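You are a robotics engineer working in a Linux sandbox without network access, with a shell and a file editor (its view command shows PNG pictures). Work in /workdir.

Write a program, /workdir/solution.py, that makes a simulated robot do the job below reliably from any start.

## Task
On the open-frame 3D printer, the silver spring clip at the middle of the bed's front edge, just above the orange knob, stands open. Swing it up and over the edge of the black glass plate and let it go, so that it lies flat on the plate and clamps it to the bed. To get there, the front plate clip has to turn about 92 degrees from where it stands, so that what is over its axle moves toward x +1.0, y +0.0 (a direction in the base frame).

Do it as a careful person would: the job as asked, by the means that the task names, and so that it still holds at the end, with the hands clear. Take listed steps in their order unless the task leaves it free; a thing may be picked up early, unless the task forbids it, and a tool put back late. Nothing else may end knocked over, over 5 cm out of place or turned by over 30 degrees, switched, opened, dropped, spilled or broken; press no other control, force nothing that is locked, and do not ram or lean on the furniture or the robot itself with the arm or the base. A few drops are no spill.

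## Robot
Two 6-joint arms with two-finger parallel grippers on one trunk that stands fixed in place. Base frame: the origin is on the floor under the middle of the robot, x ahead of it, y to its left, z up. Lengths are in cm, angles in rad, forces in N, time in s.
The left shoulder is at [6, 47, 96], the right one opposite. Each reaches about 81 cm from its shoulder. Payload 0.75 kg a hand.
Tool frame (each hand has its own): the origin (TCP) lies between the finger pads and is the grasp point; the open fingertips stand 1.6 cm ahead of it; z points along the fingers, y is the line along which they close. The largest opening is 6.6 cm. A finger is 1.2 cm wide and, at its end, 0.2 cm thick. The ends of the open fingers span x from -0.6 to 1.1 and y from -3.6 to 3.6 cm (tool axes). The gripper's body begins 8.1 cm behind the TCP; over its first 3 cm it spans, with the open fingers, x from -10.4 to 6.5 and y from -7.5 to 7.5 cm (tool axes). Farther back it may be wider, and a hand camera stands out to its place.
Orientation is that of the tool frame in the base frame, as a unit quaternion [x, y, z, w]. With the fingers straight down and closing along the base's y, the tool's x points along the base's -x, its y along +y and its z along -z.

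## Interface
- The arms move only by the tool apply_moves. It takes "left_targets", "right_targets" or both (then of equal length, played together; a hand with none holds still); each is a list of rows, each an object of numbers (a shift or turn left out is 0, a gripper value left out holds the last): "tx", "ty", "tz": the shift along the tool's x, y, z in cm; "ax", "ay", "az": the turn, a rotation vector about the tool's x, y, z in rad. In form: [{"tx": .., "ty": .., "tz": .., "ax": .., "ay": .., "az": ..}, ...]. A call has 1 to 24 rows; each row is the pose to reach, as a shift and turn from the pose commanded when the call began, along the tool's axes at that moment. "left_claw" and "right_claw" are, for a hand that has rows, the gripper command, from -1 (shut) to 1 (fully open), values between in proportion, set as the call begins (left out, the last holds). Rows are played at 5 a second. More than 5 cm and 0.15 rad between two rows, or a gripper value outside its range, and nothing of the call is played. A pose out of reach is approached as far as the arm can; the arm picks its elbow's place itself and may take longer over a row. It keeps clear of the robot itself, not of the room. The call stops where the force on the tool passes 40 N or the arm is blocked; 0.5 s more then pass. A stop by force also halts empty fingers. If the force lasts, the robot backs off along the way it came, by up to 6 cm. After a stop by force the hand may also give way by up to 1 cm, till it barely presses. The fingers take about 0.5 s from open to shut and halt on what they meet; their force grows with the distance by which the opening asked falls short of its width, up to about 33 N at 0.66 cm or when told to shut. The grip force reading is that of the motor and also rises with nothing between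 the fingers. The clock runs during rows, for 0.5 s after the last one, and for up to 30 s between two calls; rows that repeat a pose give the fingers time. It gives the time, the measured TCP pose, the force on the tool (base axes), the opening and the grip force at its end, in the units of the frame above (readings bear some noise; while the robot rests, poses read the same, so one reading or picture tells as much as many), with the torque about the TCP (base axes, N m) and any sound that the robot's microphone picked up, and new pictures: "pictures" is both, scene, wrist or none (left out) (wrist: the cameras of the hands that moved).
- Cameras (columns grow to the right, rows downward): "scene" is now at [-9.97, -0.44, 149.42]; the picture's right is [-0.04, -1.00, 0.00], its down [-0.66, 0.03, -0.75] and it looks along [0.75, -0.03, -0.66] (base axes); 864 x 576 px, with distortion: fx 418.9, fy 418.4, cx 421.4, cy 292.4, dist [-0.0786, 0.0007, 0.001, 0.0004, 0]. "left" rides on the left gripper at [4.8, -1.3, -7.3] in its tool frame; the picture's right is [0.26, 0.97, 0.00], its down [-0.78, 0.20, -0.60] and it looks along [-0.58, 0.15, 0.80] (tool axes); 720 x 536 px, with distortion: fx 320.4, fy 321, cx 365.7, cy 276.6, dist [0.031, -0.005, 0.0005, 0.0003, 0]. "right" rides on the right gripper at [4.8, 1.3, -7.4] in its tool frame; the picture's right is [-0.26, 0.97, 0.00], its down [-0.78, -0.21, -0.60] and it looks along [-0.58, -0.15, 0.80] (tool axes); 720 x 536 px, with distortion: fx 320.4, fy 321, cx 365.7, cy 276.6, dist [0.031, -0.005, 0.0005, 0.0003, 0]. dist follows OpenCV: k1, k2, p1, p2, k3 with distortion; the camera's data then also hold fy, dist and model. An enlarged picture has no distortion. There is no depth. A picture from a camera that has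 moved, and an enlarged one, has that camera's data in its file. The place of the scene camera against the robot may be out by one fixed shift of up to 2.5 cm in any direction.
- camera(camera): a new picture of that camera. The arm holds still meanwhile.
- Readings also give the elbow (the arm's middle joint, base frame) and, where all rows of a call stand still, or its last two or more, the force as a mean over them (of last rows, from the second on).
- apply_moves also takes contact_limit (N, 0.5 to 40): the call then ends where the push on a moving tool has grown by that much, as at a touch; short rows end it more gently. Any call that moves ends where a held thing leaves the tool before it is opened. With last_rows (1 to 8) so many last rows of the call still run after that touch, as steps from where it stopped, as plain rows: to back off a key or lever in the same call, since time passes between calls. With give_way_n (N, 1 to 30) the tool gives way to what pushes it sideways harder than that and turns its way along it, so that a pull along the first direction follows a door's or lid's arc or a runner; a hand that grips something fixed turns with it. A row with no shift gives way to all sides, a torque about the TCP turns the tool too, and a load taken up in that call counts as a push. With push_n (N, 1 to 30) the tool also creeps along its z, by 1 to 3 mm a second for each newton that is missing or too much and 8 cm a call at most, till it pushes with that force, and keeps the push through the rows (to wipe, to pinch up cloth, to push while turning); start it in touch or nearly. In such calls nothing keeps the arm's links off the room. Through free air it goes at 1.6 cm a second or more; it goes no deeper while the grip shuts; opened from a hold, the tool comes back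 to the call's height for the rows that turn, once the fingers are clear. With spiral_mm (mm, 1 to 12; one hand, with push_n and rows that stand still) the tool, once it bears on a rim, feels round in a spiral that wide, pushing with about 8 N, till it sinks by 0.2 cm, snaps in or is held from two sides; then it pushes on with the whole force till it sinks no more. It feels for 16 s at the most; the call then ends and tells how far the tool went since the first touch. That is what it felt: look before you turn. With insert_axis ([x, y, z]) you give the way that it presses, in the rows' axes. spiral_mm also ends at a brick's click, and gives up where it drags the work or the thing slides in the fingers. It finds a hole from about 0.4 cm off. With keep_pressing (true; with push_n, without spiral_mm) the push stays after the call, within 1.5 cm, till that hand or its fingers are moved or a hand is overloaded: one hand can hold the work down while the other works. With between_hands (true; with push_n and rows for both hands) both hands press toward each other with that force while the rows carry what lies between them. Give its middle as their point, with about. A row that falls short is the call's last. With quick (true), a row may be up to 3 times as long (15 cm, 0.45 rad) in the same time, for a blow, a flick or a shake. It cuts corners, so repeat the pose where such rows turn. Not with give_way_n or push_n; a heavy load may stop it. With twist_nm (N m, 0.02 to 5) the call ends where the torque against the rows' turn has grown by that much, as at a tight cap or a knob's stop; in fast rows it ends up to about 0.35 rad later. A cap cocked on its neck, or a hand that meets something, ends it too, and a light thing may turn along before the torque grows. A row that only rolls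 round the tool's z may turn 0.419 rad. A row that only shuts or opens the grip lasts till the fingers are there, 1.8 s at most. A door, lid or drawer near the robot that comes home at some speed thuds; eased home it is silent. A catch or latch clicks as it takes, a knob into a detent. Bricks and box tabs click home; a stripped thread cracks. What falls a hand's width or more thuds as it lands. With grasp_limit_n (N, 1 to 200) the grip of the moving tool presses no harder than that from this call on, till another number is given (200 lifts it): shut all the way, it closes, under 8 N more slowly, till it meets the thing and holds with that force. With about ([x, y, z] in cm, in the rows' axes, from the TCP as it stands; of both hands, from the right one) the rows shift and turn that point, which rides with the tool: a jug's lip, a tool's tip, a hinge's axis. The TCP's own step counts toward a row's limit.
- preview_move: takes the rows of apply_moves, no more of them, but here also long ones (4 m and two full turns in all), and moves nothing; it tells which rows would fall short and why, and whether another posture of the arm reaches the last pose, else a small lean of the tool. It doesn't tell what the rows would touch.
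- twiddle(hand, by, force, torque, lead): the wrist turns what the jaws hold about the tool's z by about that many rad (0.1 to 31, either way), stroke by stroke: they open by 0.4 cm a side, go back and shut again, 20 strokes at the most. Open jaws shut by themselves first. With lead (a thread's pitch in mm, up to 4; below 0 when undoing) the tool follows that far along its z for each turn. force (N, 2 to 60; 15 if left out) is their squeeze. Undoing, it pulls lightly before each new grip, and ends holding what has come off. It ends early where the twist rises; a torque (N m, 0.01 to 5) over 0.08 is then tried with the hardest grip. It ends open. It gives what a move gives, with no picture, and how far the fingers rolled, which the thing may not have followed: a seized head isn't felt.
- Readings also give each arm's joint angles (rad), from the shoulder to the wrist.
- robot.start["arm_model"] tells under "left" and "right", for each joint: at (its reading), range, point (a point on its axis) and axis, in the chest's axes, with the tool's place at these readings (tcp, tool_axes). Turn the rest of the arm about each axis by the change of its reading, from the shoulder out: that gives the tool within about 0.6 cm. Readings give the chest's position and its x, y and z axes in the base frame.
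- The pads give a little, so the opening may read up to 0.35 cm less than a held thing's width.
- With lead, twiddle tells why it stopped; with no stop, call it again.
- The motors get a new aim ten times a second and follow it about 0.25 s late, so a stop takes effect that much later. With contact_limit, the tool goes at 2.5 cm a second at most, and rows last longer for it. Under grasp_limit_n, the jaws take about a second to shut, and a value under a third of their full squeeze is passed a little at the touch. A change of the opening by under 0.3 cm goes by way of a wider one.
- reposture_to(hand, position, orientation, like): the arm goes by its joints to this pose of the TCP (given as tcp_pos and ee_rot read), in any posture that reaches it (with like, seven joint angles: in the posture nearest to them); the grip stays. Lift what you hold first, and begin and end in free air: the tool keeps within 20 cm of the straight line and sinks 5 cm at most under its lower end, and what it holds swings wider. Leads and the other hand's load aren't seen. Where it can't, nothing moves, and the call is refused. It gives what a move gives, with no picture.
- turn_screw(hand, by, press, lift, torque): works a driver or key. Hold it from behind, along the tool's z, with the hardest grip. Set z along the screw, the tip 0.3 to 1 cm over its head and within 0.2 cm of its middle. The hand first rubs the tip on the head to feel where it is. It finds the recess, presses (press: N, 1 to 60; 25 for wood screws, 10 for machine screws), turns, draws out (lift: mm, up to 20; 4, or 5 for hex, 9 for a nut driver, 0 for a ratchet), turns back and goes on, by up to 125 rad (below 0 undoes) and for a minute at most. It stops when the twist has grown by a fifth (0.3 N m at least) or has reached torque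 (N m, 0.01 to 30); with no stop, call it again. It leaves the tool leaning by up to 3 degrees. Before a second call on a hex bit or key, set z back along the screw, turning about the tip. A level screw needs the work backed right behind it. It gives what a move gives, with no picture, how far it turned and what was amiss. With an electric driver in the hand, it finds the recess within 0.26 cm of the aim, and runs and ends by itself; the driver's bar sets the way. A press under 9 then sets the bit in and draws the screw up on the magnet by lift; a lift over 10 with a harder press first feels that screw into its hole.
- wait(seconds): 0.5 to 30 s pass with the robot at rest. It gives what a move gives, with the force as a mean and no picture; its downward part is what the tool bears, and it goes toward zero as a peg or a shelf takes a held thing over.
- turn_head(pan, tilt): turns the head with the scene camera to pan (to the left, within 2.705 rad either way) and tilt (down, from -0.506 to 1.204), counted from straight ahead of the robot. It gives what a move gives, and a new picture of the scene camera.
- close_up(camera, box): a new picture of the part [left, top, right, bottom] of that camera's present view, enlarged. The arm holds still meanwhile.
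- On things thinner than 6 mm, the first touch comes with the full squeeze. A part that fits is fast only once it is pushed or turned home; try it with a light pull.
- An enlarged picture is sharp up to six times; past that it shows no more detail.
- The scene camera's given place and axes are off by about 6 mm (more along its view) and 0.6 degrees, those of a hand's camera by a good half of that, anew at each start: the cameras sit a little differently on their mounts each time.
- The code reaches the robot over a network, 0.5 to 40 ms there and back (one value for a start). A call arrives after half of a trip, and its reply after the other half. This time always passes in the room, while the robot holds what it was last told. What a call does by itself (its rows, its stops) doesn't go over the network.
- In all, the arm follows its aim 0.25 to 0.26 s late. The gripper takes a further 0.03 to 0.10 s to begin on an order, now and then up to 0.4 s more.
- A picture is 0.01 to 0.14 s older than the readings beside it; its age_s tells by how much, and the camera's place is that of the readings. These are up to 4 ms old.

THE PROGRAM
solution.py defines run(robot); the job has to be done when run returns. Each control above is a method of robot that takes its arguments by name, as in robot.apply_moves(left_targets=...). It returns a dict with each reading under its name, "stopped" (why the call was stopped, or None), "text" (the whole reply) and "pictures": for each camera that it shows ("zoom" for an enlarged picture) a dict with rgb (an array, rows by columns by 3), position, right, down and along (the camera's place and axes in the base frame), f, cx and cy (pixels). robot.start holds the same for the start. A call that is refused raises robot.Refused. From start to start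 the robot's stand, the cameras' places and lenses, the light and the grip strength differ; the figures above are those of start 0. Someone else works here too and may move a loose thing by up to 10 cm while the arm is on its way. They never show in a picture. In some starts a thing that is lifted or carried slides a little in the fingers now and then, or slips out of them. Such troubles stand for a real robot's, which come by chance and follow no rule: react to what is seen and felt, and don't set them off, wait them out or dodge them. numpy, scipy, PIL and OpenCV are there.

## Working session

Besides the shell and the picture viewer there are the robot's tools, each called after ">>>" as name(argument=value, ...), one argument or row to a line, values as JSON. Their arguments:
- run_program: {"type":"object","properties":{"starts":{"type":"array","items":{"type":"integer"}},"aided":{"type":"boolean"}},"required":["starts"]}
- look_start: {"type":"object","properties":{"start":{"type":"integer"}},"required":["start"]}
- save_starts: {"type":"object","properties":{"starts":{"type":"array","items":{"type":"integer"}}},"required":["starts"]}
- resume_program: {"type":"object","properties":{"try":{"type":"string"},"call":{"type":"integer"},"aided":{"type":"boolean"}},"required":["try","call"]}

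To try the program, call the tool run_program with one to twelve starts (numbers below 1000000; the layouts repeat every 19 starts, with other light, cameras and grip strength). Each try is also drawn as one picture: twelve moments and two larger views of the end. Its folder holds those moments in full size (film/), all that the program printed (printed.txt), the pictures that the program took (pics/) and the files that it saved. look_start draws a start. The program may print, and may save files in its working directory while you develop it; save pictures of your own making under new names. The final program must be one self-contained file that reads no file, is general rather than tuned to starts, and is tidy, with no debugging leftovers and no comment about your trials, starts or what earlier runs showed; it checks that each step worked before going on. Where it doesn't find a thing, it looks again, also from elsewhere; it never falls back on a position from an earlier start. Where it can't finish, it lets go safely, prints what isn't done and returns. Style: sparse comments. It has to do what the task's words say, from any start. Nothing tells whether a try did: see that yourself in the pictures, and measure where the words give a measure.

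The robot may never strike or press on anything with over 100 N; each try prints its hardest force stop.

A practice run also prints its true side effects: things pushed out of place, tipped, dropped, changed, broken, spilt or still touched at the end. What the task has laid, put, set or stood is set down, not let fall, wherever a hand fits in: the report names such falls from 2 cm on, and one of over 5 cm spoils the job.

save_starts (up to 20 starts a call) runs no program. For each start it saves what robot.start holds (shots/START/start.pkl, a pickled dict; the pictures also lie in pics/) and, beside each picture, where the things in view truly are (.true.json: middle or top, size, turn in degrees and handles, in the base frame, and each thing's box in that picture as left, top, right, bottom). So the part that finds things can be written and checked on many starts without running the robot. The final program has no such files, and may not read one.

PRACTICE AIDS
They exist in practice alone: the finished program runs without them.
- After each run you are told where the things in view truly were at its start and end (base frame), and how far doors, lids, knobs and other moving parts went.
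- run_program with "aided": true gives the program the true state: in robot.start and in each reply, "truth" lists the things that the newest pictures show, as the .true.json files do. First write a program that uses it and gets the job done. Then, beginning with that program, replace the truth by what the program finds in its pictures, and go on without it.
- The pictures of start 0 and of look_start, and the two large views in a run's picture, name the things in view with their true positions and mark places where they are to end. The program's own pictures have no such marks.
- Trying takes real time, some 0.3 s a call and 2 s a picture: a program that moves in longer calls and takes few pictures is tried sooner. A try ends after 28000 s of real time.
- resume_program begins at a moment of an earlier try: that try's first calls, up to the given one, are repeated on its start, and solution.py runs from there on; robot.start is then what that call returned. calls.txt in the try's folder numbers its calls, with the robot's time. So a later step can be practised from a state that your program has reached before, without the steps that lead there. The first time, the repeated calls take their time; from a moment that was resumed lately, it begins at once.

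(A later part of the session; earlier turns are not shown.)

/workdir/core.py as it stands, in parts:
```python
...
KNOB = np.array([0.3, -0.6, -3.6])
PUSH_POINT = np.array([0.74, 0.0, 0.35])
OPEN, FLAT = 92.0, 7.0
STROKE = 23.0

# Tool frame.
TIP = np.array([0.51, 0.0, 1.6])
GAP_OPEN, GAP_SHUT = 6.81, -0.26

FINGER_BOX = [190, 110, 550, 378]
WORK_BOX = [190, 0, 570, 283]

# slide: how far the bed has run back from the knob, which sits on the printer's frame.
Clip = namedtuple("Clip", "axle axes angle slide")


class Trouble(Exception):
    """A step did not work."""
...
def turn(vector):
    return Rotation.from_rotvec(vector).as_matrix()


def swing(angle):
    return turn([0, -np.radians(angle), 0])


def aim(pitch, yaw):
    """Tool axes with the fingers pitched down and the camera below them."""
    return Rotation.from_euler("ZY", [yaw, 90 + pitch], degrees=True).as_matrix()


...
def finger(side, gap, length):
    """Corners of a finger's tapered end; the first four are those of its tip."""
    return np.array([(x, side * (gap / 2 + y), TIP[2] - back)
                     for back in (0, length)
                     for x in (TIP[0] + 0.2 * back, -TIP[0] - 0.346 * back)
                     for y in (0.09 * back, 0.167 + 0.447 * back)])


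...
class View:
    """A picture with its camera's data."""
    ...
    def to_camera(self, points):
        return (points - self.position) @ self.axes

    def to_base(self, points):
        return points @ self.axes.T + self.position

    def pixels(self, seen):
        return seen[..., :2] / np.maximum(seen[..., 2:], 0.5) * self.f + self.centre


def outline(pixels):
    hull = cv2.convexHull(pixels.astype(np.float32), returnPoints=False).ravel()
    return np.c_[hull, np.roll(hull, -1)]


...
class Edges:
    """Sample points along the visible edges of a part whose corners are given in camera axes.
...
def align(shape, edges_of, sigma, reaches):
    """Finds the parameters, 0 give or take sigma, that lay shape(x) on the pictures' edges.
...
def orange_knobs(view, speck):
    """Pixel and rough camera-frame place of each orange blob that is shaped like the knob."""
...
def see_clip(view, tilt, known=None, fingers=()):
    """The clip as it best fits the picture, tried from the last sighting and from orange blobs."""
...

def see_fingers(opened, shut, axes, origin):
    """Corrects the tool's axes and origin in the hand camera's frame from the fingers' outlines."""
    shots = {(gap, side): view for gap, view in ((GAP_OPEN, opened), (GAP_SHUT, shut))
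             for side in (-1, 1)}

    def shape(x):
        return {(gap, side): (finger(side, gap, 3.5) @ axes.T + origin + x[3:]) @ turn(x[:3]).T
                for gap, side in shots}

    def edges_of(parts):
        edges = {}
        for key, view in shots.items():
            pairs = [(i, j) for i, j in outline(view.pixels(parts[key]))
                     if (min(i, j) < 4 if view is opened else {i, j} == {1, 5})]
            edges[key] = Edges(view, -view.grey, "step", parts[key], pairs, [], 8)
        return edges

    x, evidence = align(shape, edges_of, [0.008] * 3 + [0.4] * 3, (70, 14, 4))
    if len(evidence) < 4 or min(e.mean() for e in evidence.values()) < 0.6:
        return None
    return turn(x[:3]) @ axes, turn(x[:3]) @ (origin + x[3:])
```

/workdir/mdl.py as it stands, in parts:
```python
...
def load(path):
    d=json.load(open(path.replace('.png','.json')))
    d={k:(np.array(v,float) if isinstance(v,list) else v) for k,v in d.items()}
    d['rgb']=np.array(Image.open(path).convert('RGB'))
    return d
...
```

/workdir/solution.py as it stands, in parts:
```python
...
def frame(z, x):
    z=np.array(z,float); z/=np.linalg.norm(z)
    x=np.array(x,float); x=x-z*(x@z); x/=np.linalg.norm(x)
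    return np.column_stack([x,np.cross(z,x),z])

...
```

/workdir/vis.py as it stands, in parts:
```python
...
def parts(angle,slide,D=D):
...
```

```bash
cd /workdir && python3 - <<'E'
from core import *
import pickle,glob
fits=pickle.load(open('fits.pkl','rb'))
for r in sorted(glob.glob('runs/007_start*')):
    d=pickle.load(open(r+'/data.pkl','rb')); o=[]
    def g(i):
        f=next(f for f in fits if f[0]==r and f[1]==i); v=View(d[i]['pic']); p=np.array(d[i]['r']['left_tcp_pos'])
        return p, f[2].T@(v.to_camera(p)-f[3]), v.axes@f[2]
    for a,b in ((3,4),(4,6)):
        pa,ca,A=g(a); pb,cb,_=g(b)
        o+=[np.round((cb-ca)-(pb-pa),2),np.round(A@(cb-ca)-(pb-pa),2)]
    print(*o,d[2]['r']['left_gripper_width'])
E
python3 - <<'E'
s=open('/workdir/core.py').read()
s=s[:s.index('def see_fingers')]
s+='''def see_fingers(opened, shut):
    """The turn and shift in the tool frame that lay the fingers on their outlines in two shots."""
    shots = {(gap, side): shot for gap, shot in ((GAP_OPEN, opened), (GAP_SHUT, shut))
             for side in (-1, 1)}

    def shape(x):
        return {(gap, side): view.to_camera(
                    (finger(side, gap, 3.5) @ turn(x[:3]).T + x[3:]) @ axes.T + position)
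                for (gap, side), (view, position, axes) in shots.items()}

    def edges_of(parts):
        edges = {}
        for (gap, side), (view, _, _) in shots.items():
            corners = parts[gap, side]
            pairs = [(i, j) for i, j in outline(view.pixels(corners))
                     if (min(i, j) < 4 if gap == GAP_OPEN else {i, j} == {1, 5})]
            edges[gap, side] = Edges(view, -view.grey, "step", corners, pairs, [], 8)
        return edges

    x, evidence = align(shape, edges_of, [0.008] * 3 + [0.4] * 3, (70, 14, 4))
    if len(evidence) < 4 or min(e.mean() for e in evidence.values()) < 0.6:
        raise Trouble("the fingertips could not be made out")
    return turn(x[:3]), x[3:]


# ---------------------------------------------------------------- moving

class Hand:
    def __init__(self, robot, side):
        self.robot, self.side = robot, side
        self.read(robot.start)
        self.commanded = self.axes
        self.mount = np.eye(3), np.zeros(3)

    def read(self, reply):
        self.position = np.array(reply[self.side + "_tcp_pos"], float)
        self.axes = Rotation.from_quat(reply[self.side + "_ee_rot"]).as_matrix()
        self.width = reply[self.side + "_gripper_width"]

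    def placed(self, points):
        """Points of the hand in the base frame, as its own camera sees them."""
        rotation, offset = self.mount
        return (points @ rotation.T + offset) @ self.axes.T + self.position

    def play(self, rows, **options):
        keys = ("tx", "ty", "tz", "ax", "ay", "az")
        options["targets"] = [dict(zip(keys, map(float, row))) for row in rows]
        reply = self.robot.apply_moves(**{f"{self.side}_{k}": v for k, v in options.items()})
        self.read(reply)
        if reply["stopped"]:
            self.commanded = self.axes
            raise Trouble(f"the arm was stopped ({reply['stopped']})")

    def shift(self, by, axes=None, pace=2.5):
        """Moves the fingertips by a base-frame vector, turning the tool about them."""
        axes = self.commanded if axes is None else axes
        way = (by + (self.commanded - axes) @ TIP) @ self.commanded
        spin = Rotation.from_matrix(self.commanded.T @ axes).as_rotvec()
        count = min(int(max(np.linalg.norm(way) / pace, np.linalg.norm(spin) / 0.1)) + 1, 23)
        shares = np.append(np.arange(1, count + 1) / count, 1)
        previous, self.commanded = self.commanded, axes
        try:
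            self.play(np.outer(shares, np.append(way, spin)))
        except self.robot.Refused:
            self.commanded = previous
            raise

    def grip(self, claw):
        self.play(np.zeros((5, 6)), claw=claw)
        if self.width < 6.3 if claw > 0 else self.width > 0.4:
            raise Trouble("the fingers did not open and shut freely")

    def offset(self, clip):
        """Where the fingertips are in the clip frame."""
        return (self.placed(TIP) - clip.axle) @ clip.axes

    def go(self, clip, place, axes=None, pace=2.5):
        self.shift(place - self.offset(clip), axes, pace)

    def shot(self, box):
        reply = self.robot.close_up(camera=self.side, box=box)
        return View(reply["pictures"]["zoom"]), self.position, self.axes

    def sight(self, view, known, gap):
        fingers = [view.pixels(view.to_camera(self.placed(finger(side, gap, 6))))
                   for side in (-1, 1)]
        return see_clip(view, 0.06, known, fingers)

    def look(self, known, within):
        """Sees the clip anew; it has to be within that distance of the last sighting."""
        for box in (WORK_BOX, WIDE_BOX):
            clip = self.sight(self.shot(box)[0], known, GAP_SHUT)
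            if clip and np.linalg.norm(clip.axle - known.axle) < within:
                return clip
        raise Trouble("the hand camera lost sight of the clip")


def spot_clip(robot, camera, tilt):
    """Enlarges each orange blob in front of the robot until one has the clip above it."""
    view = View(robot.camera(camera=camera)["pictures"][camera])
    blobs = [(pixel, place[2], view.to_base(place)) for pixel, place in orange_knobs(view, 2)]
    blobs = [(np.linalg.norm(at - SHOULDER), pixel, depth) for pixel, depth, at in blobs
             if at[0] > 20 and np.linalg.norm(at - SHOULDER) < 120]
    for _, pixel, depth in sorted(blobs, key=lambda blob: blob[0])[:10]:
        half = view.size / 2 * np.clip(36 * view.f / depth / view.size[0], 0.2, 0.6)
        middle = np.clip(pixel, half, view.size - half)
        box = [int(edge) for edge in np.append(middle - half, middle + half)]
        clip = see_clip(View(robot.close_up(camera=camera, box=box)["pictures"]["zoom"]), tilt)
        if clip:
            return clip
    return None


def search(robot, hands):
    clip = spot_clip(robot, "scene", 0.015)
    if clip:
        return clip
    for hand, outward in zip(hands, (1, -1)):
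        if outward * hand.position[1] < 25:
            hand.shift(np.array([-2, 10 * outward, 2]))
    for pan in (0, 0.5, -0.5):
        robot.turn_head(pan=pan, tilt=0.7)
        clip = spot_clip(robot, "scene", 0.015)
        if clip:
            return clip
    clip = spot_clip(robot, "left", 0.06) or spot_clip(robot, "right", 0.06)
    if not clip:
        raise Trouble("the clip was not found")
    return clip


def ready_fingers(hand, clip, place):
    """Finds the fingers against the bench in front of the printer and leaves them shut."""
    hand.go(clip, place, aim(75, -15))
    hand.grip(1)
    opened = hand.shot(FINGER_BOX)
    hand.grip(-1)
    hand.mount = see_fingers(opened, hand.shot(FINGER_BOX))
    return hand.sight(opened[0], clip, GAP_OPEN) or clip


def line_up(hand, clip):
    """Brings the fingertips just in front of the leaf. Going one way only keeps the lag even."""
    hinge = swing(min(clip.angle, OPEN))
    for turn_number, gap in enumerate((4.5, 2.6, 1.5, 0.9, 0.7, 0.6, 0.5, 0.5)):
        place = hinge @ (PUSH_POINT + [0, 0, gap]) + [0, 0, 0.3 * (gap - 0.4)]
        way = np.linalg.norm(place - hand.offset(clip))
        hand.go(clip, place, pace=1.0)
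        clip = hand.look(clip, 0.6 + 0.15 * way)
        along, across, _ = (hand.offset(clip) - place) @ hinge
        if gap < 1 and abs(along) < 0.17 and abs(across) < 0.4:
            return clip
    raise Trouble("the fingertips could not be lined up with the clip")


def swing_over(hand, clip):
    """Leads the leaf along its arc in short strokes until its spring takes it down."""
    slide = clip.slide
    for goal in np.arange(clip.angle - STROKE, -2 * STROKE, -STROKE):
        hand.go(clip, swing(max(goal, 0)) @ PUSH_POINT, pace=0.3)
        clip = hand.look(clip, 0.9)
        if clip.angle < FLAT:
            return clip
        if clip.slide - slide > 0.25:
            raise Trouble("the bed gave way instead of the clip")
    raise Trouble("the clip did not go down on the plate")


def close_clip(hand, clip):
    """Ends with the hand clear of the printer, whatever happens."""
    try:
        hand.go(clip, LOOKOUT, aim(45, -30))
        clip = hand.look(clip, 15)
        if clip.angle < FLAT:
            return
        clip = swing_over(hand, line_up(hand, clip))
        hand.shift(LIFT)
        hand.go(clip, CHECKPOINT)
        clip = hand.look(clip, 3)
        if clip.angle > FLAT:
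            raise Trouble("the clip did not stay flat on the plate")
    finally:
        if hand.offset(clip)[2] < 4:
            hand.shift(LIFT)
        hand.go(clip, PARK)


def run(robot):
    hands = Hand(robot, "left"), Hand(robot, "right")
    for place in FINGER_SPOTS:
        try:
            clip = ready_fingers(hands[0], search(robot, hands), place)
            close_clip(hands[0], clip)
        except (Trouble, robot.Refused) as trouble:
            print(f"Attempt given up: {trouble}.")
        else:
            print("Done: the clip lies flat on the plate and the hand is clear.")
            return
    print("Not done: the front plate clip was not seen to lie flat on the plate.")
'''
s=s.replace('''STROKE = 23.0
''','''STROKE = 23.0

# Places of the fingertips in the clip frame; each attempt has its own spot for finding them.
FINGER_SPOTS = np.array([(-24, 8, 12), (-21, 9, 10), (-26, 12, 14), (-22, 13, 12)])
LOOKOUT = np.array([-9, 2, 7])
CHECKPOINT = np.array([-6, 1, 8])
PARK = np.array([-18, 12, 13])

# Base frame.
SHOULDER = np.array([6, 47, 96])
LIFT = np.array([-0.3, 0, 3.5])
''')
s=s.replace("WORK_BOX = [190, 0, 570, 283]\n","WORK_BOX = [190, 0, 570, 283]\nWIDE_BOX = [110, 0, 650, 402]\n")
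s=s.replace("for turn_number, gap in enumerate((4.5, 2.6, 1.5, 0.9, 0.7, 0.6, 0.5, 0.5)):","for gap in (4.5, 2.6, 1.5, 0.9, 0.7, 0.6, 0.5, 0.5):")
open('/workdir/core.py','w').write(s)
E
cat > dbg.py <<'E'


_look=Hand.look; _go=Hand.go; _log=[]
def look(self,known,within):
    c=_look(self,known,within); o=self.offset(c); e=o-self.target
    _log.append('%.0f s%.2f (%.2f %.2f %.2f) e(%.2f %.2f %.2f) j%.2f'%(c.angle,c.slide,*o,*e,np.linalg.norm(c.axle-known.axle)))
    print(_log[-1]); return c
def go(self,clip,place,*a,**k):
    self.target=place; return _go(self,clip,place,*a,**k)
Hand.look=look; Hand.go=go
E
cat core.py dbg.py > solution.py; python3 -c "import solution"
```

```text
[0.07 0.09 0.13] [0.15 0.19 0.17] [-0.01  0.01  0.03] [0.01 0.12 0.05] 0.04
[0.01 0.02 0.06] [ 0.12 -0.02  0.17] [-0.07  0.    0.07] [-0.04  0.04  0.14] 0.0
[-0.01 -0.01  0.02] [-0.06  0.02 -0.02] [-0.06  0.08  0.02] [-0.07  0.09 -0.  ] 0.0
[-0.03 -0.03  0.02] [-0.1   0.09 -0.08] [-0.04 -0.03  0.04] [-0.06 -0.04  0.01] 0.03
[-0.02 -0.03  0.02] [-0.08 -0.09 -0.  ] [-0.06  0.03  0.01] [-0.06 -0.04  0.  ] 0.01
[0.02 0.08 0.  ] [ 0.21 -0.02  0.18] [-0.03 -0.02  0.04] [ 0.02 -0.16  0.19] 0.0
[-0.05 -0.01  0.05] [-0.05 -0.11  0.09] [-0.06 -0.01  0.01] [-0.06 -0.01  0.01] 0.02
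[ 0.01 -0.04  0.03] [-0.01  0.17 -0.05] [-0.04  0.04  0.07] [-0.04  0.08  0.06] 0.02
```

>>> run_program(
  starts=[2,4,13],
)

```text
start 2: the program ran to its end; ended at 38 s after 30 calls; force stops 0; side effects: none; picture: runs/008_start2/film.png
truly, at the start (base frame, cm): front plate clip middle [46.8, 4.1, 101.9], turned to 92.0 degrees (shut -4.0, open 100.0); front outer levelling wheel middle [51.1, -4.0, 99.2], turned to 0.0 degrees (shut 0.0, open 720.0); bed belt knob middle [47.3, 3.5, 98.6], turned to 0.0 degrees (shut 0.0, open 720.0); front inner levelling wheel middle [51.1, 12.4, 99.2], turned to 0.0 degrees (shut 0.0, open 720.0); printer stop key middle [56.7, -14.8, 95.4], slid to -0.0 (shut 0.0, open 0.2); printer mode dial middle [57.5, -17.5, 96.4], turned to 0.0 degrees (shut -80.0, open 80.0); printer go key middle [56.7, -20.2, 95.4], slid to -0.0 (shut 0.0, open 0.2); glass build plate middle [59.3, 4.2, 102.0], turned -90.0 degrees; printer bed middle [59.4, 4.1, 101.5], slid to 10.0 (shut -10.0, open 11.0); laptop enter key middle [50.3, 31.1, 93.5], slid to -0.0 (shut 0.0, open 0.2); enclosed printer door middle [39.1, -49.1, 114.7], turned to 0.0 degrees (shut 0.0, open 115.0); printer lead plug middle [54.9, 26.9, 92.8], turned 2.0 degrees; print head middle [65.5, 2.2, 106.9], slid to 0.0 (shut -11.5, open 8.5); laptop power key middle [55.5, 30.9, 93.5], slid to -0.0 (shut 0.0, open 0.2); laptop p key middle [52.1, 36.1, 93.5], slid to -0.0 (shut 0.0, open 0.2); printer tool drawer middle [62.4, -0.9, 94.1], slid to 0.0 (shut 0.0, open 9.5)
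truly, at the end (base frame, cm): front plate clip middle [47.1, 4.1, 102.5], turned to -1.5 degrees (shut -4.0, open 100.0); front outer levelling wheel middle [51.1, -4.0, 99.2], turned to 0.0 degrees (shut 0.0, open 720.0); bed belt knob middle [47.3, 3.5, 98.6], turned to 0.0 degrees (shut 0.0, open 720.0); front inner levelling wheel middle [51.1, 12.4, 99.2], turned to 0.0 degrees (shut 0.0, open 720.0); printer stop key middle [56.7, -14.8, 95.4], slid to -0.0 (shut 0.0, open 0.2); laptop enter key middle [50.3, 31.1, 93.5], slid to -0.0 (shut 0.0, open 0.2); printer mode dial middle [57.5, -17.5, 96.4], turned to -0.0 degrees (shut -80.0, open 80.0); printer go key middle [56.7, -20.2, 95.4], slid to -0.0 (shut 0.0, open 0.2); glass build plate middle [59.3, 4.2, 102.0], turned -90.0 degrees; printer bed middle [59.4, 4.1, 101.5], slid to 9.99 (shut -10.0, open 11.0); printer lead plug middle [54.9, 26.9, 92.8], turned 2.0 degrees; laptop power key middle [55.5, 30.9, 93.5], slid to -0.0 (shut 0.0, open 0.2); laptop p key middle [52.1, 36.1, 93.5], slid to -0.0 (shut 0.0, open 0.2); enclosed printer door middle [39.1, -49.1, 114.7], turned to 0.0 degrees (shut 0.0, open 115.0); print head middle [65.5, 2.2, 106.9], slid to 0.0 (shut -11.5, open 8.5); laptop middle [47.2, 43.1, 92.8], turned -88.0 degrees
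truly, parts that move: front plate clip turns from -4 (shut) to 100 (open) degrees: 92 at the start, -1.5 to 92 on the way, -1.5 at the end; front outer levelling wheel turns from 0 (shut) to 720 (open) degrees: 0 at the start, 0 to 0 on the way, 0 at the end; bed belt knob turns from 0 (shut) to 720 (open) degrees: 0 at the start, 0 to 0 on the way, 0 at the end; front inner levelling wheel turns from 0 (shut) to 720 (open) degrees: 0 at the start, 0 to 0 on the way, 0 at the end; printer stop key slides from 0 (shut) to 2 (open) mm: -0 at the start, -0 to -0 on the way, -0 at the end; printer mode dial turns from -80 (shut) to 80 (open) degrees: 0 at the start, 0 to 0 on the way, -0 at the end; printer go key slides from 0 (shut) to 2 (open) mm: -0 at the start, -0 to -0 on the way, -0 at the end; printer bed slides from -100 (shut) to 110 (open) mm: 100 at the start, 99.9 to 100 on the way, 99.9 at the end
92 s-0.02 (-9.26 2.32 8.35) e(-0.26 0.32 1.35) j1.42
91 s0.00 (-4.89 0.06 1.59) e(-0.02 0.06 -0.21) j0.14
91 s0.01 (-3.09 0.14 1.06) e(-0.12 0.14 -0.24) j0.05
90 s0.02 (-1.72 -0.16 1.02) e(0.16 -0.16 0.02) j0.06
90 s0.02 (-1.27 0.11 0.74) e(0.01 0.11 -0.11) j0.03
85 s0.03 (-0.17 -0.17 1.01) e(-0.13 -0.17 0.19) j0.05
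53 s0.04 (0.30 -0.02 0.79) e(0.01 -0.02 0.02) j0.04
46 s0.06 (0.43 0.03 0.69) e(-0.13 0.03 0.10) j0.03
-2 s0.05 (0.86 0.10 0.36) e(0.12 0.10 0.01) j0.02
-1 s0.01 (-5.50 0.52 7.37) e(0.50 -0.48 -0.63) j0.17
Done: the clip lies flat on the plate and the hand is clear.

start 4: the program ran to its end; ended at 35 s after 29 calls; force stops 0; side effects: none; picture: runs/008_start4/film.png
truly, at the start (base frame, cm): front plate clip middle [51.8, 9.1, 101.9], turned to 92.0 degrees (shut -4.0, open 100.0); enclosed printer door middle [44.1, -44.0, 114.7], turned to 0.0 degrees (shut 0.0, open 115.0); enclosed printer print key middle [44.1, -48.0, 98.7], slid to -0.0 (shut 0.0, open 0.2); front chamber bed knob middle [52.5, -46.0, 115.6], turned to -0.0 degrees (shut 0.0, open 720.0); enclosed printer lamp key middle [44.1, -52.8, 98.7], slid to -0.0 (shut 0.0, open 0.2); enclosed printer stop key middle [44.1, -57.6, 98.7], slid to -0.0 (shut 0.0, open 0.2); enclosed printer gantry middle [58.0, -49.1, 127.5], slid to -0.0 (shut -4.5, open 3.5); enclosed print head middle [57.9, -44.5, 128.1], slid to 0.0 (shut -8.0, open 5.0); enclosed printer bed middle [60.5, -46.1, 118.4], slid to 0.0 (shut -3.0, open 13.5); bed belt knob middle [52.3, 8.5, 98.6], turned to 0.0 degrees (shut 0.0, open 720.0); enclosed printer middle [65.3, -43.3, 111.8], turned -90.0 degrees; front inner levelling wheel middle [56.1, 17.4, 99.2], turned to 0.0 degrees (shut 0.0, open 720.0); front outer levelling wheel middle [56.1, 1.0, 99.2], turned to 0.0 degrees (shut 0.0, open 720.0); clear hood middle [57.5, -40.6, 138.7], turned -90.0 degrees; cable sleeve middle [60.9, -35.4, 137.8]; glass build plate middle [64.3, 9.2, 102.0], turned -90.0 degrees
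truly, at the end (base frame, cm): front plate clip middle [52.1, 9.1, 102.5], turned to -1.5 degrees (shut -4.0, open 100.0); enclosed printer door middle [44.1, -44.0, 114.7], turned to 0.0 degrees (shut 0.0, open 115.0); enclosed printer print key middle [44.1, -48.0, 98.7], slid to -0.0 (shut 0.0, open 0.2); front chamber bed knob middle [52.5, -46.0, 115.6], turned to -0.0 degrees (shut 0.0, open 720.0); enclosed printer lamp key middle [44.1, -52.8, 98.7], slid to -0.0 (shut 0.0, open 0.2); enclosed printer stop key middle [44.1, -57.6, 98.7], slid to -0.0 (shut 0.0, open 0.2); front inner levelling wheel middle [56.1, 17.4, 99.2], turned to 0.0 degrees (shut 0.0, open 720.0); bed belt knob middle [52.3, 8.5, 98.6], turned to 0.0 degrees (shut 0.0, open 720.0); enclosed printer gantry middle [58.0, -49.1, 127.5], slid to -0.0 (shut -4.5, open 3.5); enclosed print head middle [57.9, -44.5, 128.1], slid to 0.0 (shut -8.0, open 5.0); enclosed printer bed middle [60.5, -46.1, 118.4], slid to 0.0 (shut -3.0, open 13.5); enclosed printer middle [65.3, -43.3, 111.8], turned -90.0 degrees; front outer levelling wheel middle [56.1, 1.0, 99.2], turned to 0.0 degrees (shut 0.0, open 720.0); laptop enter key middle [55.3, 36.1, 93.5], slid to -0.0 (shut 0.0, open 0.2); glass build plate middle [64.3, 9.2, 102.0], turned -90.0 degrees; printer bed middle [64.4, 9.1, 101.5], slid to 10.0 (shut -10.0, open 11.0)
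truly, parts that move: front plate clip turns from -4 (shut) to 100 (open) degrees: 92 at the start, -1.5 to 92 on the way, -1.5 at the end; enclosed printer door turns from 0 (shut) to 115 (open) degrees: 0 at the start, 0 to 0 on the way, 0 at the end; enclosed printer print key slides from 0 (shut) to 2 (open) mm: -0 at the start, -0 to -0 on the way, -0 at the end; front chamber bed knob turns from 0 (shut) to 720 (open) degrees: -0 at the start, -0 to -0 on the way, -0 at the end; enclosed printer lamp key slides from 0 (shut) to 2 (open) mm: -0 at the start, -0 to -0 on the way, -0 at the end; enclosed printer stop key slides from 0 (shut) to 2 (open) mm: -0 at the start, -0 to -0 on the way, -0 at the end; enclosed printer gantry slides from -45 (shut) to 35 (open) mm: -0 at the start, -0 to -0 on the way, -0 at the end; enclosed print head slides from -80 (shut) to 50 (open) mm: 0 at the start, 0 to 0 on the way, 0 at the end
92 s-0.02 (-8.66 2.67 8.29) e(0.34 0.67 1.29) j0.74
93 s-0.01 (-5.09 0.03 1.17) e(-0.21 0.03 -0.63) j0.39
91 s-0.00 (-2.88 -0.05 1.37) e(0.10 -0.05 0.07) j0.20
91 s0.02 (-2.10 0.03 0.96) e(-0.22 0.03 -0.05) j0.08
91 s0.02 (-1.25 -0.05 1.02) e(0.03 -0.05 0.17) j0.05
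91 s0.02 (-0.99 0.04 0.80) e(0.08 0.04 0.01) j0.04
67 s0.05 (-0.14 -0.01 0.87) e(-0.10 -0.01 0.05) j0.10
50 s0.03 (0.26 -0.00 0.68) e(-0.02 -0.00 -0.09) j0.03
-2 s0.03 (0.62 -0.11 0.53) e(0.06 -0.11 -0.07) j0.06
-2 s-0.01 (-5.75 0.44 7.46) e(0.25 -0.56 -0.54) j0.54
Done: the clip lies flat on the plate and the hand is clear.

start 13: the program ran to its end; ended at 35 s after 30 calls; force stops 0; side effects: none; picture: runs/008_start13/film.png
truly, at the start (base frame, cm): front plate clip middle [56.8, 4.1, 101.9], turned to 92.0 degrees (shut -4.0, open 100.0); enclosed printer door middle [49.1, -49.0, 114.7], turned to 0.0 degrees (shut 0.0, open 115.0); enclosed printer print key middle [49.1, -53.0, 98.7], slid to -0.0 (shut 0.0, open 0.2); enclosed printer lamp key middle [49.1, -57.8, 98.7], slid to -0.0 (shut 0.0, open 0.2); front chamber bed knob middle [57.5, -51.0, 115.6], turned to -0.0 degrees (shut 0.0, open 720.0); enclosed printer stop key middle [49.1, -62.6, 98.7], slid to -0.0 (shut 0.0, open 0.2); enclosed print head middle [62.9, -49.5, 128.1], slid to 0.0 (shut -8.0, open 5.0); enclosed printer gantry middle [63.0, -54.1, 127.5], slid to -0.0 (shut -4.5, open 3.5); enclosed printer bed middle [65.5, -51.1, 118.4], slid to 0.0 (shut -3.0, open 13.5); bed belt knob middle [57.3, 3.5, 98.6], turned to 0.0 degrees (shut 0.0, open 720.0); front inner levelling wheel middle [61.1, 12.4, 99.2], turned to 0.0 degrees (shut 0.0, open 720.0); enclosed printer middle [70.3, -48.3, 111.8], turned -90.0 degrees; laptop enter key middle [60.3, 31.1, 93.5], slid to -0.0 (shut 0.0, open 0.2); clear hood middle [62.5, -45.6, 138.7], turned -90.0 degrees; front outer levelling wheel middle [61.1, -4.0, 99.2], turned to 0.0 degrees (shut 0.0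, open 720.0); cable sleeve middle [65.9, -40.4, 137.8]
truly, at the end (base frame, cm): front plate clip middle [57.1, 4.1, 102.5], turned to -1.5 degrees (shut -4.0, open 100.0); enclosed printer door middle [49.1, -49.0, 114.7], turned to 0.0 degrees (shut 0.0, open 115.0); enclosed printer print key middle [49.1, -53.0, 98.7], slid to -0.0 (shut 0.0, open 0.2); enclosed printer lamp key middle [49.1, -57.8, 98.7], slid to -0.0 (shut 0.0, open 0.2); front chamber bed knob middle [57.5, -51.0, 115.6], turned to -0.0 degrees (shut 0.0, open 720.0); enclosed printer stop key middle [49.1, -62.6, 98.7], slid to -0.0 (shut 0.0, open 0.2); front inner levelling wheel middle [61.1, 12.4, 99.2], turned to 0.0 degrees (shut 0.0, open 720.0); bed belt knob middle [57.3, 3.5, 98.6], turned to 0.0 degrees (shut 0.0, open 720.0); enclosed print head middle [62.9, -49.5, 128.1], slid to 0.0 (shut -8.0, open 5.0); enclosed printer gantry middle [63.0, -54.1, 127.5], slid to -0.0 (shut -4.5, open 3.5); enclosed printer bed middle [65.5, -51.1, 118.4], slid to 0.0 (shut -3.0, open 13.5); front outer levelling wheel middle [61.1, -4.0, 99.2], turned to 0.0 degrees (shut 0.0, open 720.0); laptop enter key middle [60.3, 31.1, 93.5], slid to -0.0 (shut 0.0, open 0.2); glass build plate middle [69.3, 4.2, 102.0], turned -90.0 degrees; printer bed middle [69.4, 4.1, 101.5], slid to 9.99 (shut -10.0, open 11.0); printer lead plug middle [64.9, 27.0, 92.8], turned 2.0 degrees
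truly, parts that move: front plate clip turns from -4 (shut) to 100 (open) degrees: 92 at the start, -1.5 to 92 on the way, -1.5 at the end; enclosed printer door turns from 0 (shut) to 115 (open) degrees: 0 at the start, 0 to 0 on the way, 0 at the end; enclosed printer print key slides from 0 (shut) to 2 (open) mm: -0 at the start, -0 to -0 on the way, -0 at the end; enclosed printer lamp key slides from 0 (shut) to 2 (open) mm: -0 at the start, -0 to -0 on the way, -0 at the end; front chamber bed knob turns from 0 (shut) to 720 (open) degrees: -0 at the start, -0 to -0 on the way, -0 at the end; enclosed printer stop key slides from 0 (shut) to 2 (open) mm: -0 at the start, -0 to -0 on the way, -0 at the end; enclosed print head slides from -80 (shut) to 50 (open) mm: 0 at the start, 0 to 0 on the way, 0 at the end; enclosed printer gantry slides from -45 (shut) to 35 (open) mm: -0 at the start, -0 to -0 on the way, -0 at the end
92 s-0.01 (-8.72 1.77 7.34) e(0.28 -0.23 0.34) j1.02
91 s-0.01 (-4.93 0.20 1.18) e(-0.06 0.20 -0.62) j0.26
92 s0.00 (-2.98 -0.12 1.42) e(-0.00 -0.12 0.12) j0.10
91 s0.02 (-1.87 -0.06 1.01) e(0.01 -0.06 0.01) j0.03
91 s0.02 (-1.33 -0.02 0.86) e(-0.05 -0.02 0.01) j0.04
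70 s0.04 (-0.04 -0.05 0.93) e(0.01 -0.05 0.11) j0.07
55 s0.03 (0.30 -0.04 0.77) e(0.03 -0.04 -0.01) j0.04
39 s0.02 (0.54 -0.07 0.66) e(-0.01 -0.07 0.06) j0.04
-1 s0.03 (0.73 0.06 0.35) e(-0.01 0.06 0.00) j0.03
-1 s-0.02 (-5.45 0.67 6.02) e(0.55 -0.33 -1.98) j0.24
Done: the clip lies flat on the plate and the hand is clear.
```

View /workdir/runs/008_start2/film.png

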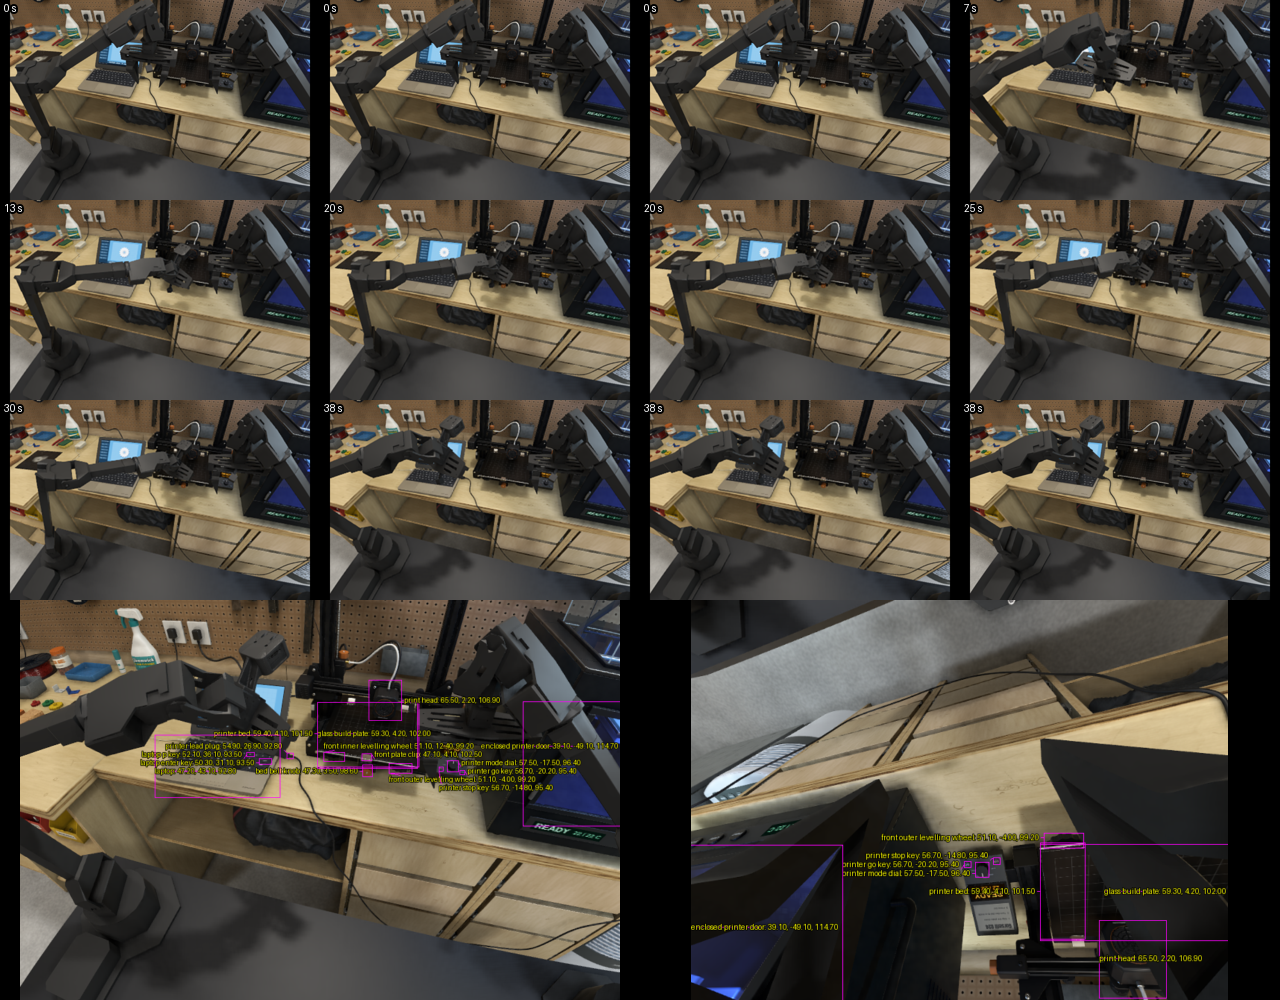

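```bash
cd /workdir && cat runs/008_start2/calls.txt | cut -c1-150; ls runs/008_start2 runs/008_start2/pics | head -50
```

```text
1 0.1 s camera
2 0.1 s close_up
3 1.2 s close_up
4 3.2 s apply_moves
5 4.7 s apply_moves
6 4.8 s close_up
7 6.9 s apply_moves
8 6.9 s close_up
9 9.9 s apply_moves
10 9.9 s close_up
11 13.3 s apply_moves
12 13.4 s close_up
13 15.3 s apply_moves
14 15.4 s close_up
15 17.4 s apply_moves
16 17.5 s close_up
17 19.6 s apply_moves
18 19.6 s close_up
19 22.4 s apply_moves
20 22.4 s close_up
21 25.0 s apply_moves
22 25.0 s close_up
23 27.4 s apply_moves
24 27.5 s close_up
25 30.0 s apply_moves
26 30.0 s close_up
27 32.5 s apply_moves
28 34.1 s apply_moves
29 34.1 s close_up
30 37.7 s apply_moves
runs/008_start2:
calls.txt
film
film.png
pics
printed.txt
solution.py

runs/008_start2/pics:
000_left.json
000_left.png
000_right.json
000_right.png
000_scene.json
000_scene.png
001_scene.json
001_scene.png
002_zoom.json
002_zoom.png
003_zoom.json
003_zoom.png
006_zoom.json
006_zoom.png
009_zoom.json
009_zoom.png
011_zoom.json
011_zoom.png
014_zoom.json
014_zoom.png
016_zoom.json
016_zoom.png
018_zoom.json
018_zoom.png
021_zoom.json
021_zoom.png
023_zoom.json
023_zoom.png
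026_zoom.json
026_zoom.png
028_zoom.json
028_zoom.png
030_zoom.json
030_zoom.png
034_zoom.json
034_zoom.png
```

```bash
cd /workdir && python3 - <<'E'
s=open('core.py').read()
s=s.replace("PUSH_POINT = np.array([0.74, 0.0, 0.35])","PUSH_POINT = np.array([0.7, 0.0, 0.35])")
s=s.replace("0.3 * (gap - 0.4)]","0.35 * (gap - 0.4)]")
s=s.replace('''    def shot(self, box):''','''    def rise(self, clip):
        """Lifts the fingertips above the clip's tab, which stands up once the clip is down."""
        for _ in range(3):
            if self.offset(clip)[2] > 2.5:
                return
            self.shift(LIFT)
        raise Trouble("the hand did not come up from the clip")

    def shot(self, box):''')
s=s.replace('''        hand.shift(LIFT)
        hand.go(clip, CHECKPOINT)''','''        hand.rise(clip)
        hand.go(clip, CHECKPOINT)''')
s=s.replace('''        if hand.offset(clip)[2] < 4:
            hand.shift(LIFT)
''','''        hand.rise(clip)
''')
open('core.py','w').write(s)
E
cat > dbg.py <<'E'


_f=open('log.txt','w')
def _p(*a): print(*a,file=_f,flush=True)
_look=Hand.look; _go=Hand.go; _al=align; _fit=fit_clip; _see=see_clip; _sf=see_fingers; _ev={}; _all=[]
def align(*a):
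    x,e=_al(*a); _ev['e']=e; return x,e
def fit_clip(*a):
    s,c=_fit(*a); e=_ev['e']
    _all.append((s,c,[float(e[k].mean()) if k in e and len(e[k]) else 0 for k in('clip','knob','rim','grid')])); return s,c
def see_clip(*a,**k):
    _all.clear(); c=_see(*a,**k)
    if c is None: _p('SEE none',np.round(max((t[2] for t in _all),key=sum,default=[]),2))
    else:
        s,_,sup=next(t for t in _all if t[1] is c)
        rival=max([t[0] for t in _all if abs(t[1].angle-c.angle)>20 or np.linalg.norm(t[1].axle-c.axle)>0.05*np.linalg.norm(c.axle-a[0].position)],default=0)
        _p('SEE %.2f %.2f %.2f %.2f lead %.2f'%(*sup,s-rival),np.round(c.axle,1),round(c.angle))
    return c
def see_fingers(*a):
    try: return _sf(*a)
    finally: _p('FING',*['%.2f'%e.mean() for e in _ev['e'].values()])
def look(self,known,within):
    c=_look(self,known,within); o=self.offset(c); e=o-self.target
    _p('LOOK %.0f s%.2f (%.2f %.2f %.2f) e(%.2f %.2f %.2f) j%.2f/%.1f'%(c.angle,c.slide,*o,*e,np.linalg.norm(c.axle-known.axle),within))
    return c
def go(self,clip,place,*a,**k):
    self.target=place; return _go(self,clip,place,*a,**k)
Hand.look=look; Hand.go=go
E
cat core.py dbg.py > solution.py; python3 -m py_compile solution.py
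cat > rep.py <<'E'
import sys,glob,re,numpy as np
for r in sorted(glob.glob('runs/%s_*'%sys.argv[1])):
    L=open(r+'/log.txt').read().splitlines()
    S=np.array([[float(x) for x in l.split()[1:5]]+[float(l.split()[6])] for l in L if l.startswith('SEE') and 'none' not in l])
    none=[l[9:] for l in L if 'none' in l and '[]' not in l]
    K=[l for l in L if l.startswith('LOOK')]
    st=[re.findall(r'-?\d+\.?\d*',l)[:5] for l in K]
    print(r[9:],'head',S[0],'wrist min',S[1:].min(0),[l[5:] for l in L if l.startswith('FING')],len(K),' '.join('%s@%s'%(a[0],a[4]) for a in st if -1.4<float(a[2])),none)
E
```

```text
(no output)
```

>>> run_program(
  starts=[100,101,102,103,104,105,106,107,108,109,110,111],
)

```text
start 100: the program ran to its end; ended at 33 s after 27 calls; force stops 0; side effects: none; picture: runs/009_start100/film.png
truly, at the start (base frame, cm): front plate clip middle [46.8, 4.1, 101.9], turned to 92.0 degrees (shut -4.0, open 100.0); enclosed printer door middle [39.1, -49.0, 114.7], turned to 0.0 degrees (shut 0.0, open 115.0); enclosed printer stop key middle [39.1, -62.6, 98.7], slid to -0.0 (shut 0.0, open 0.2); enclosed printer lamp key middle [39.1, -57.8, 98.7], slid to -0.0 (shut 0.0, open 0.2); enclosed printer print key middle [39.1, -53.0, 98.7], slid to -0.0 (shut 0.0, open 0.2); front inner levelling wheel middle [51.1, 12.4, 99.2], turned to 0.0 degrees (shut 0.0, open 720.0); front chamber bed knob middle [47.5, -51.0, 115.6], turned to -0.0 degrees (shut 0.0, open 720.0); bed belt knob middle [47.3, 3.5, 98.6], turned to 0.0 degrees (shut 0.0, open 720.0); square lead plug middle [47.0, -73.0, 97.5], turned 0.0 degrees; laptop enter key middle [50.3, 31.1, 93.5], slid to -0.0 (shut 0.0, open 0.2); enclosed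 printer gantry middle [53.0, -54.1, 127.5], slid to -0.0 (shut -4.5, open 3.5); enclosed printer bed middle [55.5, -51.1, 118.4], slid to 0.0 (shut -3.0, open 13.5); printer lead plug middle [54.9, 27.0, 92.8], turned 2.0 degrees; front outer levelling wheel middle [51.1, -4.0, 99.2], turned to 0.0 degrees (shut 0.0, open 720.0); glass build plate middle [59.3, 4.2, 102.0], turned -90.0 degrees; enclosed print head middle [52.9, -49.5, 128.1], slid to 0.0 (shut -8.0, open 5.0)
truly, at the end (base frame, cm): front plate clip middle [47.1, 4.1, 102.5], turned to -1.5 degrees (shut -4.0, open 100.0); enclosed printer door middle [39.1, -49.0, 114.7], turned to 0.0 degrees (shut 0.0, open 115.0); enclosed printer stop key middle [39.1, -62.6, 98.7], slid to -0.0 (shut 0.0, open 0.2); enclosed printer lamp key middle [39.1, -57.8, 98.7], slid to -0.0 (shut 0.0, open 0.2); enclosed printer print key middle [39.1, -53.0, 98.7], slid to -0.0 (shut 0.0, open 0.2); front chamber bed knob middle [47.5, -51.0, 115.6], turned to -0.0 degrees (shut 0.0, open 720.0); front inner levelling wheel middle [51.1, 12.4, 99.2], turned to 0.0 degrees (shut 0.0, open 720.0); bed belt knob middle [47.3, 3.5, 98.6], turned to 0.0 degrees (shut 0.0, open 720.0); square lead plug middle [47.0, -73.0, 97.5], turned 0.0 degrees; enclosed printer gantry middle [53.0, -54.1, 127.5], slid to -0.0 (shut -4.5, open 3.5); enclosed printer bed middle [55.5, -51.1, 118.4], slid to 0.0 (shut -3.0, open 13.5); enclosed print head middle [52.9, -49.5, 128.1], slid to 0.0 (shut -8.0, open 5.0); front outer levelling wheel middle [51.1, -4.0, 99.2], turned to 0.0 degrees (shut 0.0, open 720.0); laptop enter key middle [50.3, 31.1, 93.5], slid to -0.0 (shut 0.0, open 0.2); glass build plate middle [59.3, 4.2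, 102.0], turned -90.0 degrees; printer bed middle [59.4, 4.1, 101.5], slid to 10.0 (shut -10.0, open 11.0)
truly, parts that move: front plate clip turns from -4 (shut) to 100 (open) degrees: 92 at the start, -1.5 to 92 on the way, -1.5 at the end; enclosed printer door turns from 0 (shut) to 115 (open) degrees: 0 at the start, 0 to 0 on the way, 0 at the end; enclosed printer stop key slides from 0 (shut) to 2 (open) mm: -0 at the start, -0 to -0 on the way, -0 at the end; enclosed printer lamp key slides from 0 (shut) to 2 (open) mm: -0 at the start, -0 to -0 on the way, -0 at the end; enclosed printer print key slides from 0 (shut) to 2 (open) mm: -0 at the start, -0 to -0 on the way, -0 at the end; front inner levelling wheel turns from 0 (shut) to 720 (open) degrees: 0 at the start, 0 to 0 on the way, 0 at the end; front chamber bed knob turns from 0 (shut) to 720 (open) degrees: -0 at the start, -0 to -0 on the way, -0 at the end; bed belt knob turns from 0 (shut) to 720 (open) degrees: 0 at the start, 0 to 0 on the way, 0 at the end
Done: the clip lies flat on the plate and the hand is clear.

start 101: the program ran to its end; ended at 34 s after 27 calls; force stops 0; side effects: none; picture: runs/009_start101/film.png
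truly, at the start (base frame, cm): front plate clip middle [51.8, 4.1, 101.9], turned to 92.0 degrees (shut -4.0, open 100.0); enclosed printer door middle [44.1, -49.0, 114.7], turned to 0.0 degrees (shut 0.0, open 115.0); front chamber bed knob middle [52.5, -51.0, 115.6], turned to -0.0 degrees (shut 0.0, open 720.0); enclosed printer print key middle [44.1, -53.0, 98.7], slid to -0.0 (shut 0.0, open 0.2); enclosed printer lamp key middle [44.1, -57.8, 98.7], slid to -0.0 (shut 0.0, open 0.2); enclosed printer stop key middle [44.1, -62.6, 98.7], slid to -0.0 (shut 0.0, open 0.2); enclosed print head middle [57.9, -49.5, 128.1], slid to 0.0 (shut -8.0, open 5.0); enclosed printer bed middle [60.5, -51.1, 118.4], slid to 0.0 (shut -3.0, open 13.5); enclosed printer gantry middle [58.0, -54.1, 127.5], slid to -0.0 (shut -4.5, open 3.5); front inner levelling wheel middle [56.1, 12.4, 99.2], turned to 0.0 degrees (shut 0.0, open 720.0); bed belt knob middle [52.3, 3.5, 98.6], turned to 0.0 degrees (shut 0.0, open 720.0); enclosed printer middle [65.3, -48.3, 111.8], turned -90.0 degrees; laptop enter key middle [55.3, 31.1, 93.5], slid to -0.0 (shut 0.0, open 0.2); clear hood middle [57.5, -45.6, 138.7], turned -90.0 degrees; front outer levelling wheel middle [56.1, -4.0, 99.2], turned to 0.0 degrees (shut 0.0, open 720.0); cable sleeve middle [60.9, -40.4, 137.8]
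truly, at the end (base frame, cm): front plate clip middle [52.1, 4.1, 102.5], turned to -1.5 degrees (shut -4.0, open 100.0); enclosed printer door middle [44.1, -49.0, 114.7], turned to 0.0 degrees (shut 0.0, open 115.0); front chamber bed knob middle [52.5, -51.0, 115.6], turned to -0.0 degrees (shut 0.0, open 720.0); enclosed printer print key middle [44.1, -53.0, 98.7], slid to -0.0 (shut 0.0, open 0.2); enclosed printer lamp key middle [44.1, -57.8, 98.7], slid to -0.0 (shut 0.0, open 0.2); enclosed printer stop key middle [44.1, -62.6, 98.7], slid to -0.0 (shut 0.0, open 0.2); front inner levelling wheel middle [56.1, 12.4, 99.2], turned to -0.0 degrees (shut 0.0, open 720.0); bed belt knob middle [52.3, 3.5, 98.6], turned to 0.0 degrees (shut 0.0, open 720.0); enclosed print head middle [57.9, -49.5, 128.1], slid to 0.0 (shut -8.0, open 5.0); enclosed printer bed middle [60.5, -51.1, 118.4], slid to 0.0 (shut -3.0, open 13.5); enclosed printer gantry middle [58.0, -54.1, 127.5], slid to -0.0 (shut -4.5, open 3.5); enclosed printer middle [65.3, -48.3, 111.8], turned -90.0 degrees; front outer levelling wheel middle [56.1, -4.0, 99.2], turned to -0.0 degrees (shut 0.0, open 720.0); laptop enter key middle [55.3, 31.1, 93.5], slid to -0.0 (shut 0.0, open 0.2); glass build plate middle [64.3, 4.2, 102.0], turned -90.0 degrees; printer bed middle [64.4, 4.1, 101.5], slid to 10.0 (shut -10.0, open 11.0)
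truly, parts that move: front plate clip turns from -4 (shut) to 100 (open) degrees: 92 at the start, -1.5 to 92 on the way, -1.5 at the end; enclosed printer door turns from 0 (shut) to 115 (open) degrees: 0 at the start, 0 to 0 on the way, 0 at the end; front chamber bed knob turns from 0 (shut) to 720 (open) degrees: -0 at the start, -0 to -0 on the way, -0 at the end; enclosed printer print key slides from 0 (shut) to 2 (open) mm: -0 at the start, -0 to -0 on the way, -0 at the end; enclosed printer lamp key slides from 0 (shut) to 2 (open) mm: -0 at the start, -0 to -0 on the way, -0 at the end; enclosed printer stop key slides from 0 (shut) to 2 (open) mm: -0 at the start, -0 to -0 on the way, -0 at the end; enclosed print head slides from -80 (shut) to 50 (open) mm: 0 at the start, 0 to 0 on the way, 0 at the end; enclosed printer bed slides from -30 (shut) to 135 (open) mm: 0 at the start, 0 to 0 on the way, 0 at the end
Done: the clip lies flat on the plate and the hand is clear.

start 102: the program ran to its end; ended at 36 s after 29 calls; force stops 0; side effects: none; picture: runs/009_start102/film.png
truly, at the start (base frame, cm): front plate clip middle [51.8, 9.1, 101.9], turned to 92.0 degrees (shut -4.0, open 100.0); enclosed printer door middle [44.1, -44.0, 114.7], turned to 0.0 degrees (shut 0.0, open 115.0); enclosed printer print key middle [44.1, -48.0, 98.7], slid to -0.0 (shut 0.0, open 0.2); front chamber bed knob middle [52.5, -46.0, 115.6], turned to -0.0 degrees (shut 0.0, open 720.0); enclosed printer lamp key middle [44.1, -52.8, 98.7], slid to -0.0 (shut 0.0, open 0.2); enclosed printer stop key middle [44.1, -57.6, 98.7], slid to -0.0 (shut 0.0, open 0.2); enclosed printer gantry middle [58.0, -49.1, 127.5], slid to -0.0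 (shut -4.5, open 3.5); enclosed printer bed middle [60.5, -46.1, 118.4], slid to 0.0 (shut -3.0, open 13.5); bed belt knob middle [52.3, 8.5, 98.6], turned to 0.0 degrees (shut 0.0, open 720.0); enclosed printer middle [65.3, -43.3, 111.8], turned -90.0 degrees; front inner levelling wheel middle [56.1, 17.4, 99.2], turned to 0.0 degrees (shut 0.0, open 720.0); clear hood middle [57.5, -40.6, 138.7], turned -90.0 degrees; front outer levelling wheel middle [56.1, 1.0, 99.2], turned to 0.0 degrees (shut 0.0, open 720.0); glass build plate middle [64.3, 9.2, 102.0], turned -90.0 degrees; printer bed middle [64.4, 9.1, 101.5], slid to 10.0 (shut -10.0, open 11.0); laptop enter key middle [55.3, 36.1, 93.5], slid to -0.0 (shut 0.0, open 0.2)
truly, at the end (base frame, cm): front plate clip middle [52.1, 9.1, 102.5], turned to -1.5 degrees (shut -4.0, open 100.0); enclosed printer door middle [44.1, -44.0, 114.7], turned to 0.0 degrees (shut 0.0, open 115.0); enclosed printer print key middle [44.1, -48.0, 98.7], slid to -0.0 (shut 0.0, open 0.2); front chamber bed knob middle [52.5, -46.0, 115.6], turned to -0.0 degrees (shut 0.0, open 720.0); enclosed printer lamp key middle [44.1, -52.8, 98.7], slid to -0.0 (shut 0.0, open 0.2); enclosed printer stop key middle [44.1, -57.6, 98.7], slid to -0.0 (shut 0.0, open 0.2); front inner levelling wheel middle [56.1, 17.4, 99.2], turned to -0.0 degrees (shut 0.0, open 720.0); bed belt knob middle [52.3, 8.5, 98.6], turned to 0.0 degrees (shut 0.0, open 720.0); enclosed printer gantry middle [58.0, -49.1, 127.5], slid to -0.0 (shut -4.5, open 3.5); enclosed printer bed middle [60.5, -46.1, 118.4], slid to 0.0 (shut -3.0, open 13.5); enclosed printer middle [65.3, -43.3, 111.8], turned -90.0 degrees; front outer levelling wheel middle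 [56.1, 1.0, 99.2], turned to -0.0 degrees (shut 0.0, open 720.0); laptop enter key middle [55.3, 36.1, 93.5], slid to -0.0 (shut 0.0, open 0.2); glass build plate middle [64.3, 9.2, 102.0], turned -90.0 degrees; printer bed middle [64.4, 9.1, 101.5], slid to 10.0 (shut -10.0, open 11.0); clear hood middle [57.5, -40.6, 138.7], turned -90.0 degrees
truly, parts that move: front plate clip turns from -4 (shut) to 100 (open) degrees: 92 at the start, -1.5 to 92 on the way, -1.5 at the end; enclosed printer door turns from 0 (shut) to 115 (open) degrees: 0 at the start, 0 to 0 on the way, 0 at the end; enclosed printer print key slides from 0 (shut) to 2 (open) mm: -0 at the start, -0 to -0 on the way, -0 at the end; front chamber bed knob turns from 0 (shut) to 720 (open) degrees: -0 at the start, -0 to -0 on the way, -0 at the end; enclosed printer lamp key slides from 0 (shut) to 2 (open) mm: -0 at the start, -0 to -0 on the way, -0 at the end; enclosed printer stop key slides from 0 (shut) to 2 (open) mm: -0 at the start, -0 to -0 on the way, -0 at the end; enclosed printer gantry slides from -45 (shut) to 35 (open) mm: -0 at the start, -0 to -0 on the way, -0 at the end; enclosed printer bed slides from -30 (shut) to 135 (open) mm: 0 at the start, 0 to 0 on the way, 0 at the end
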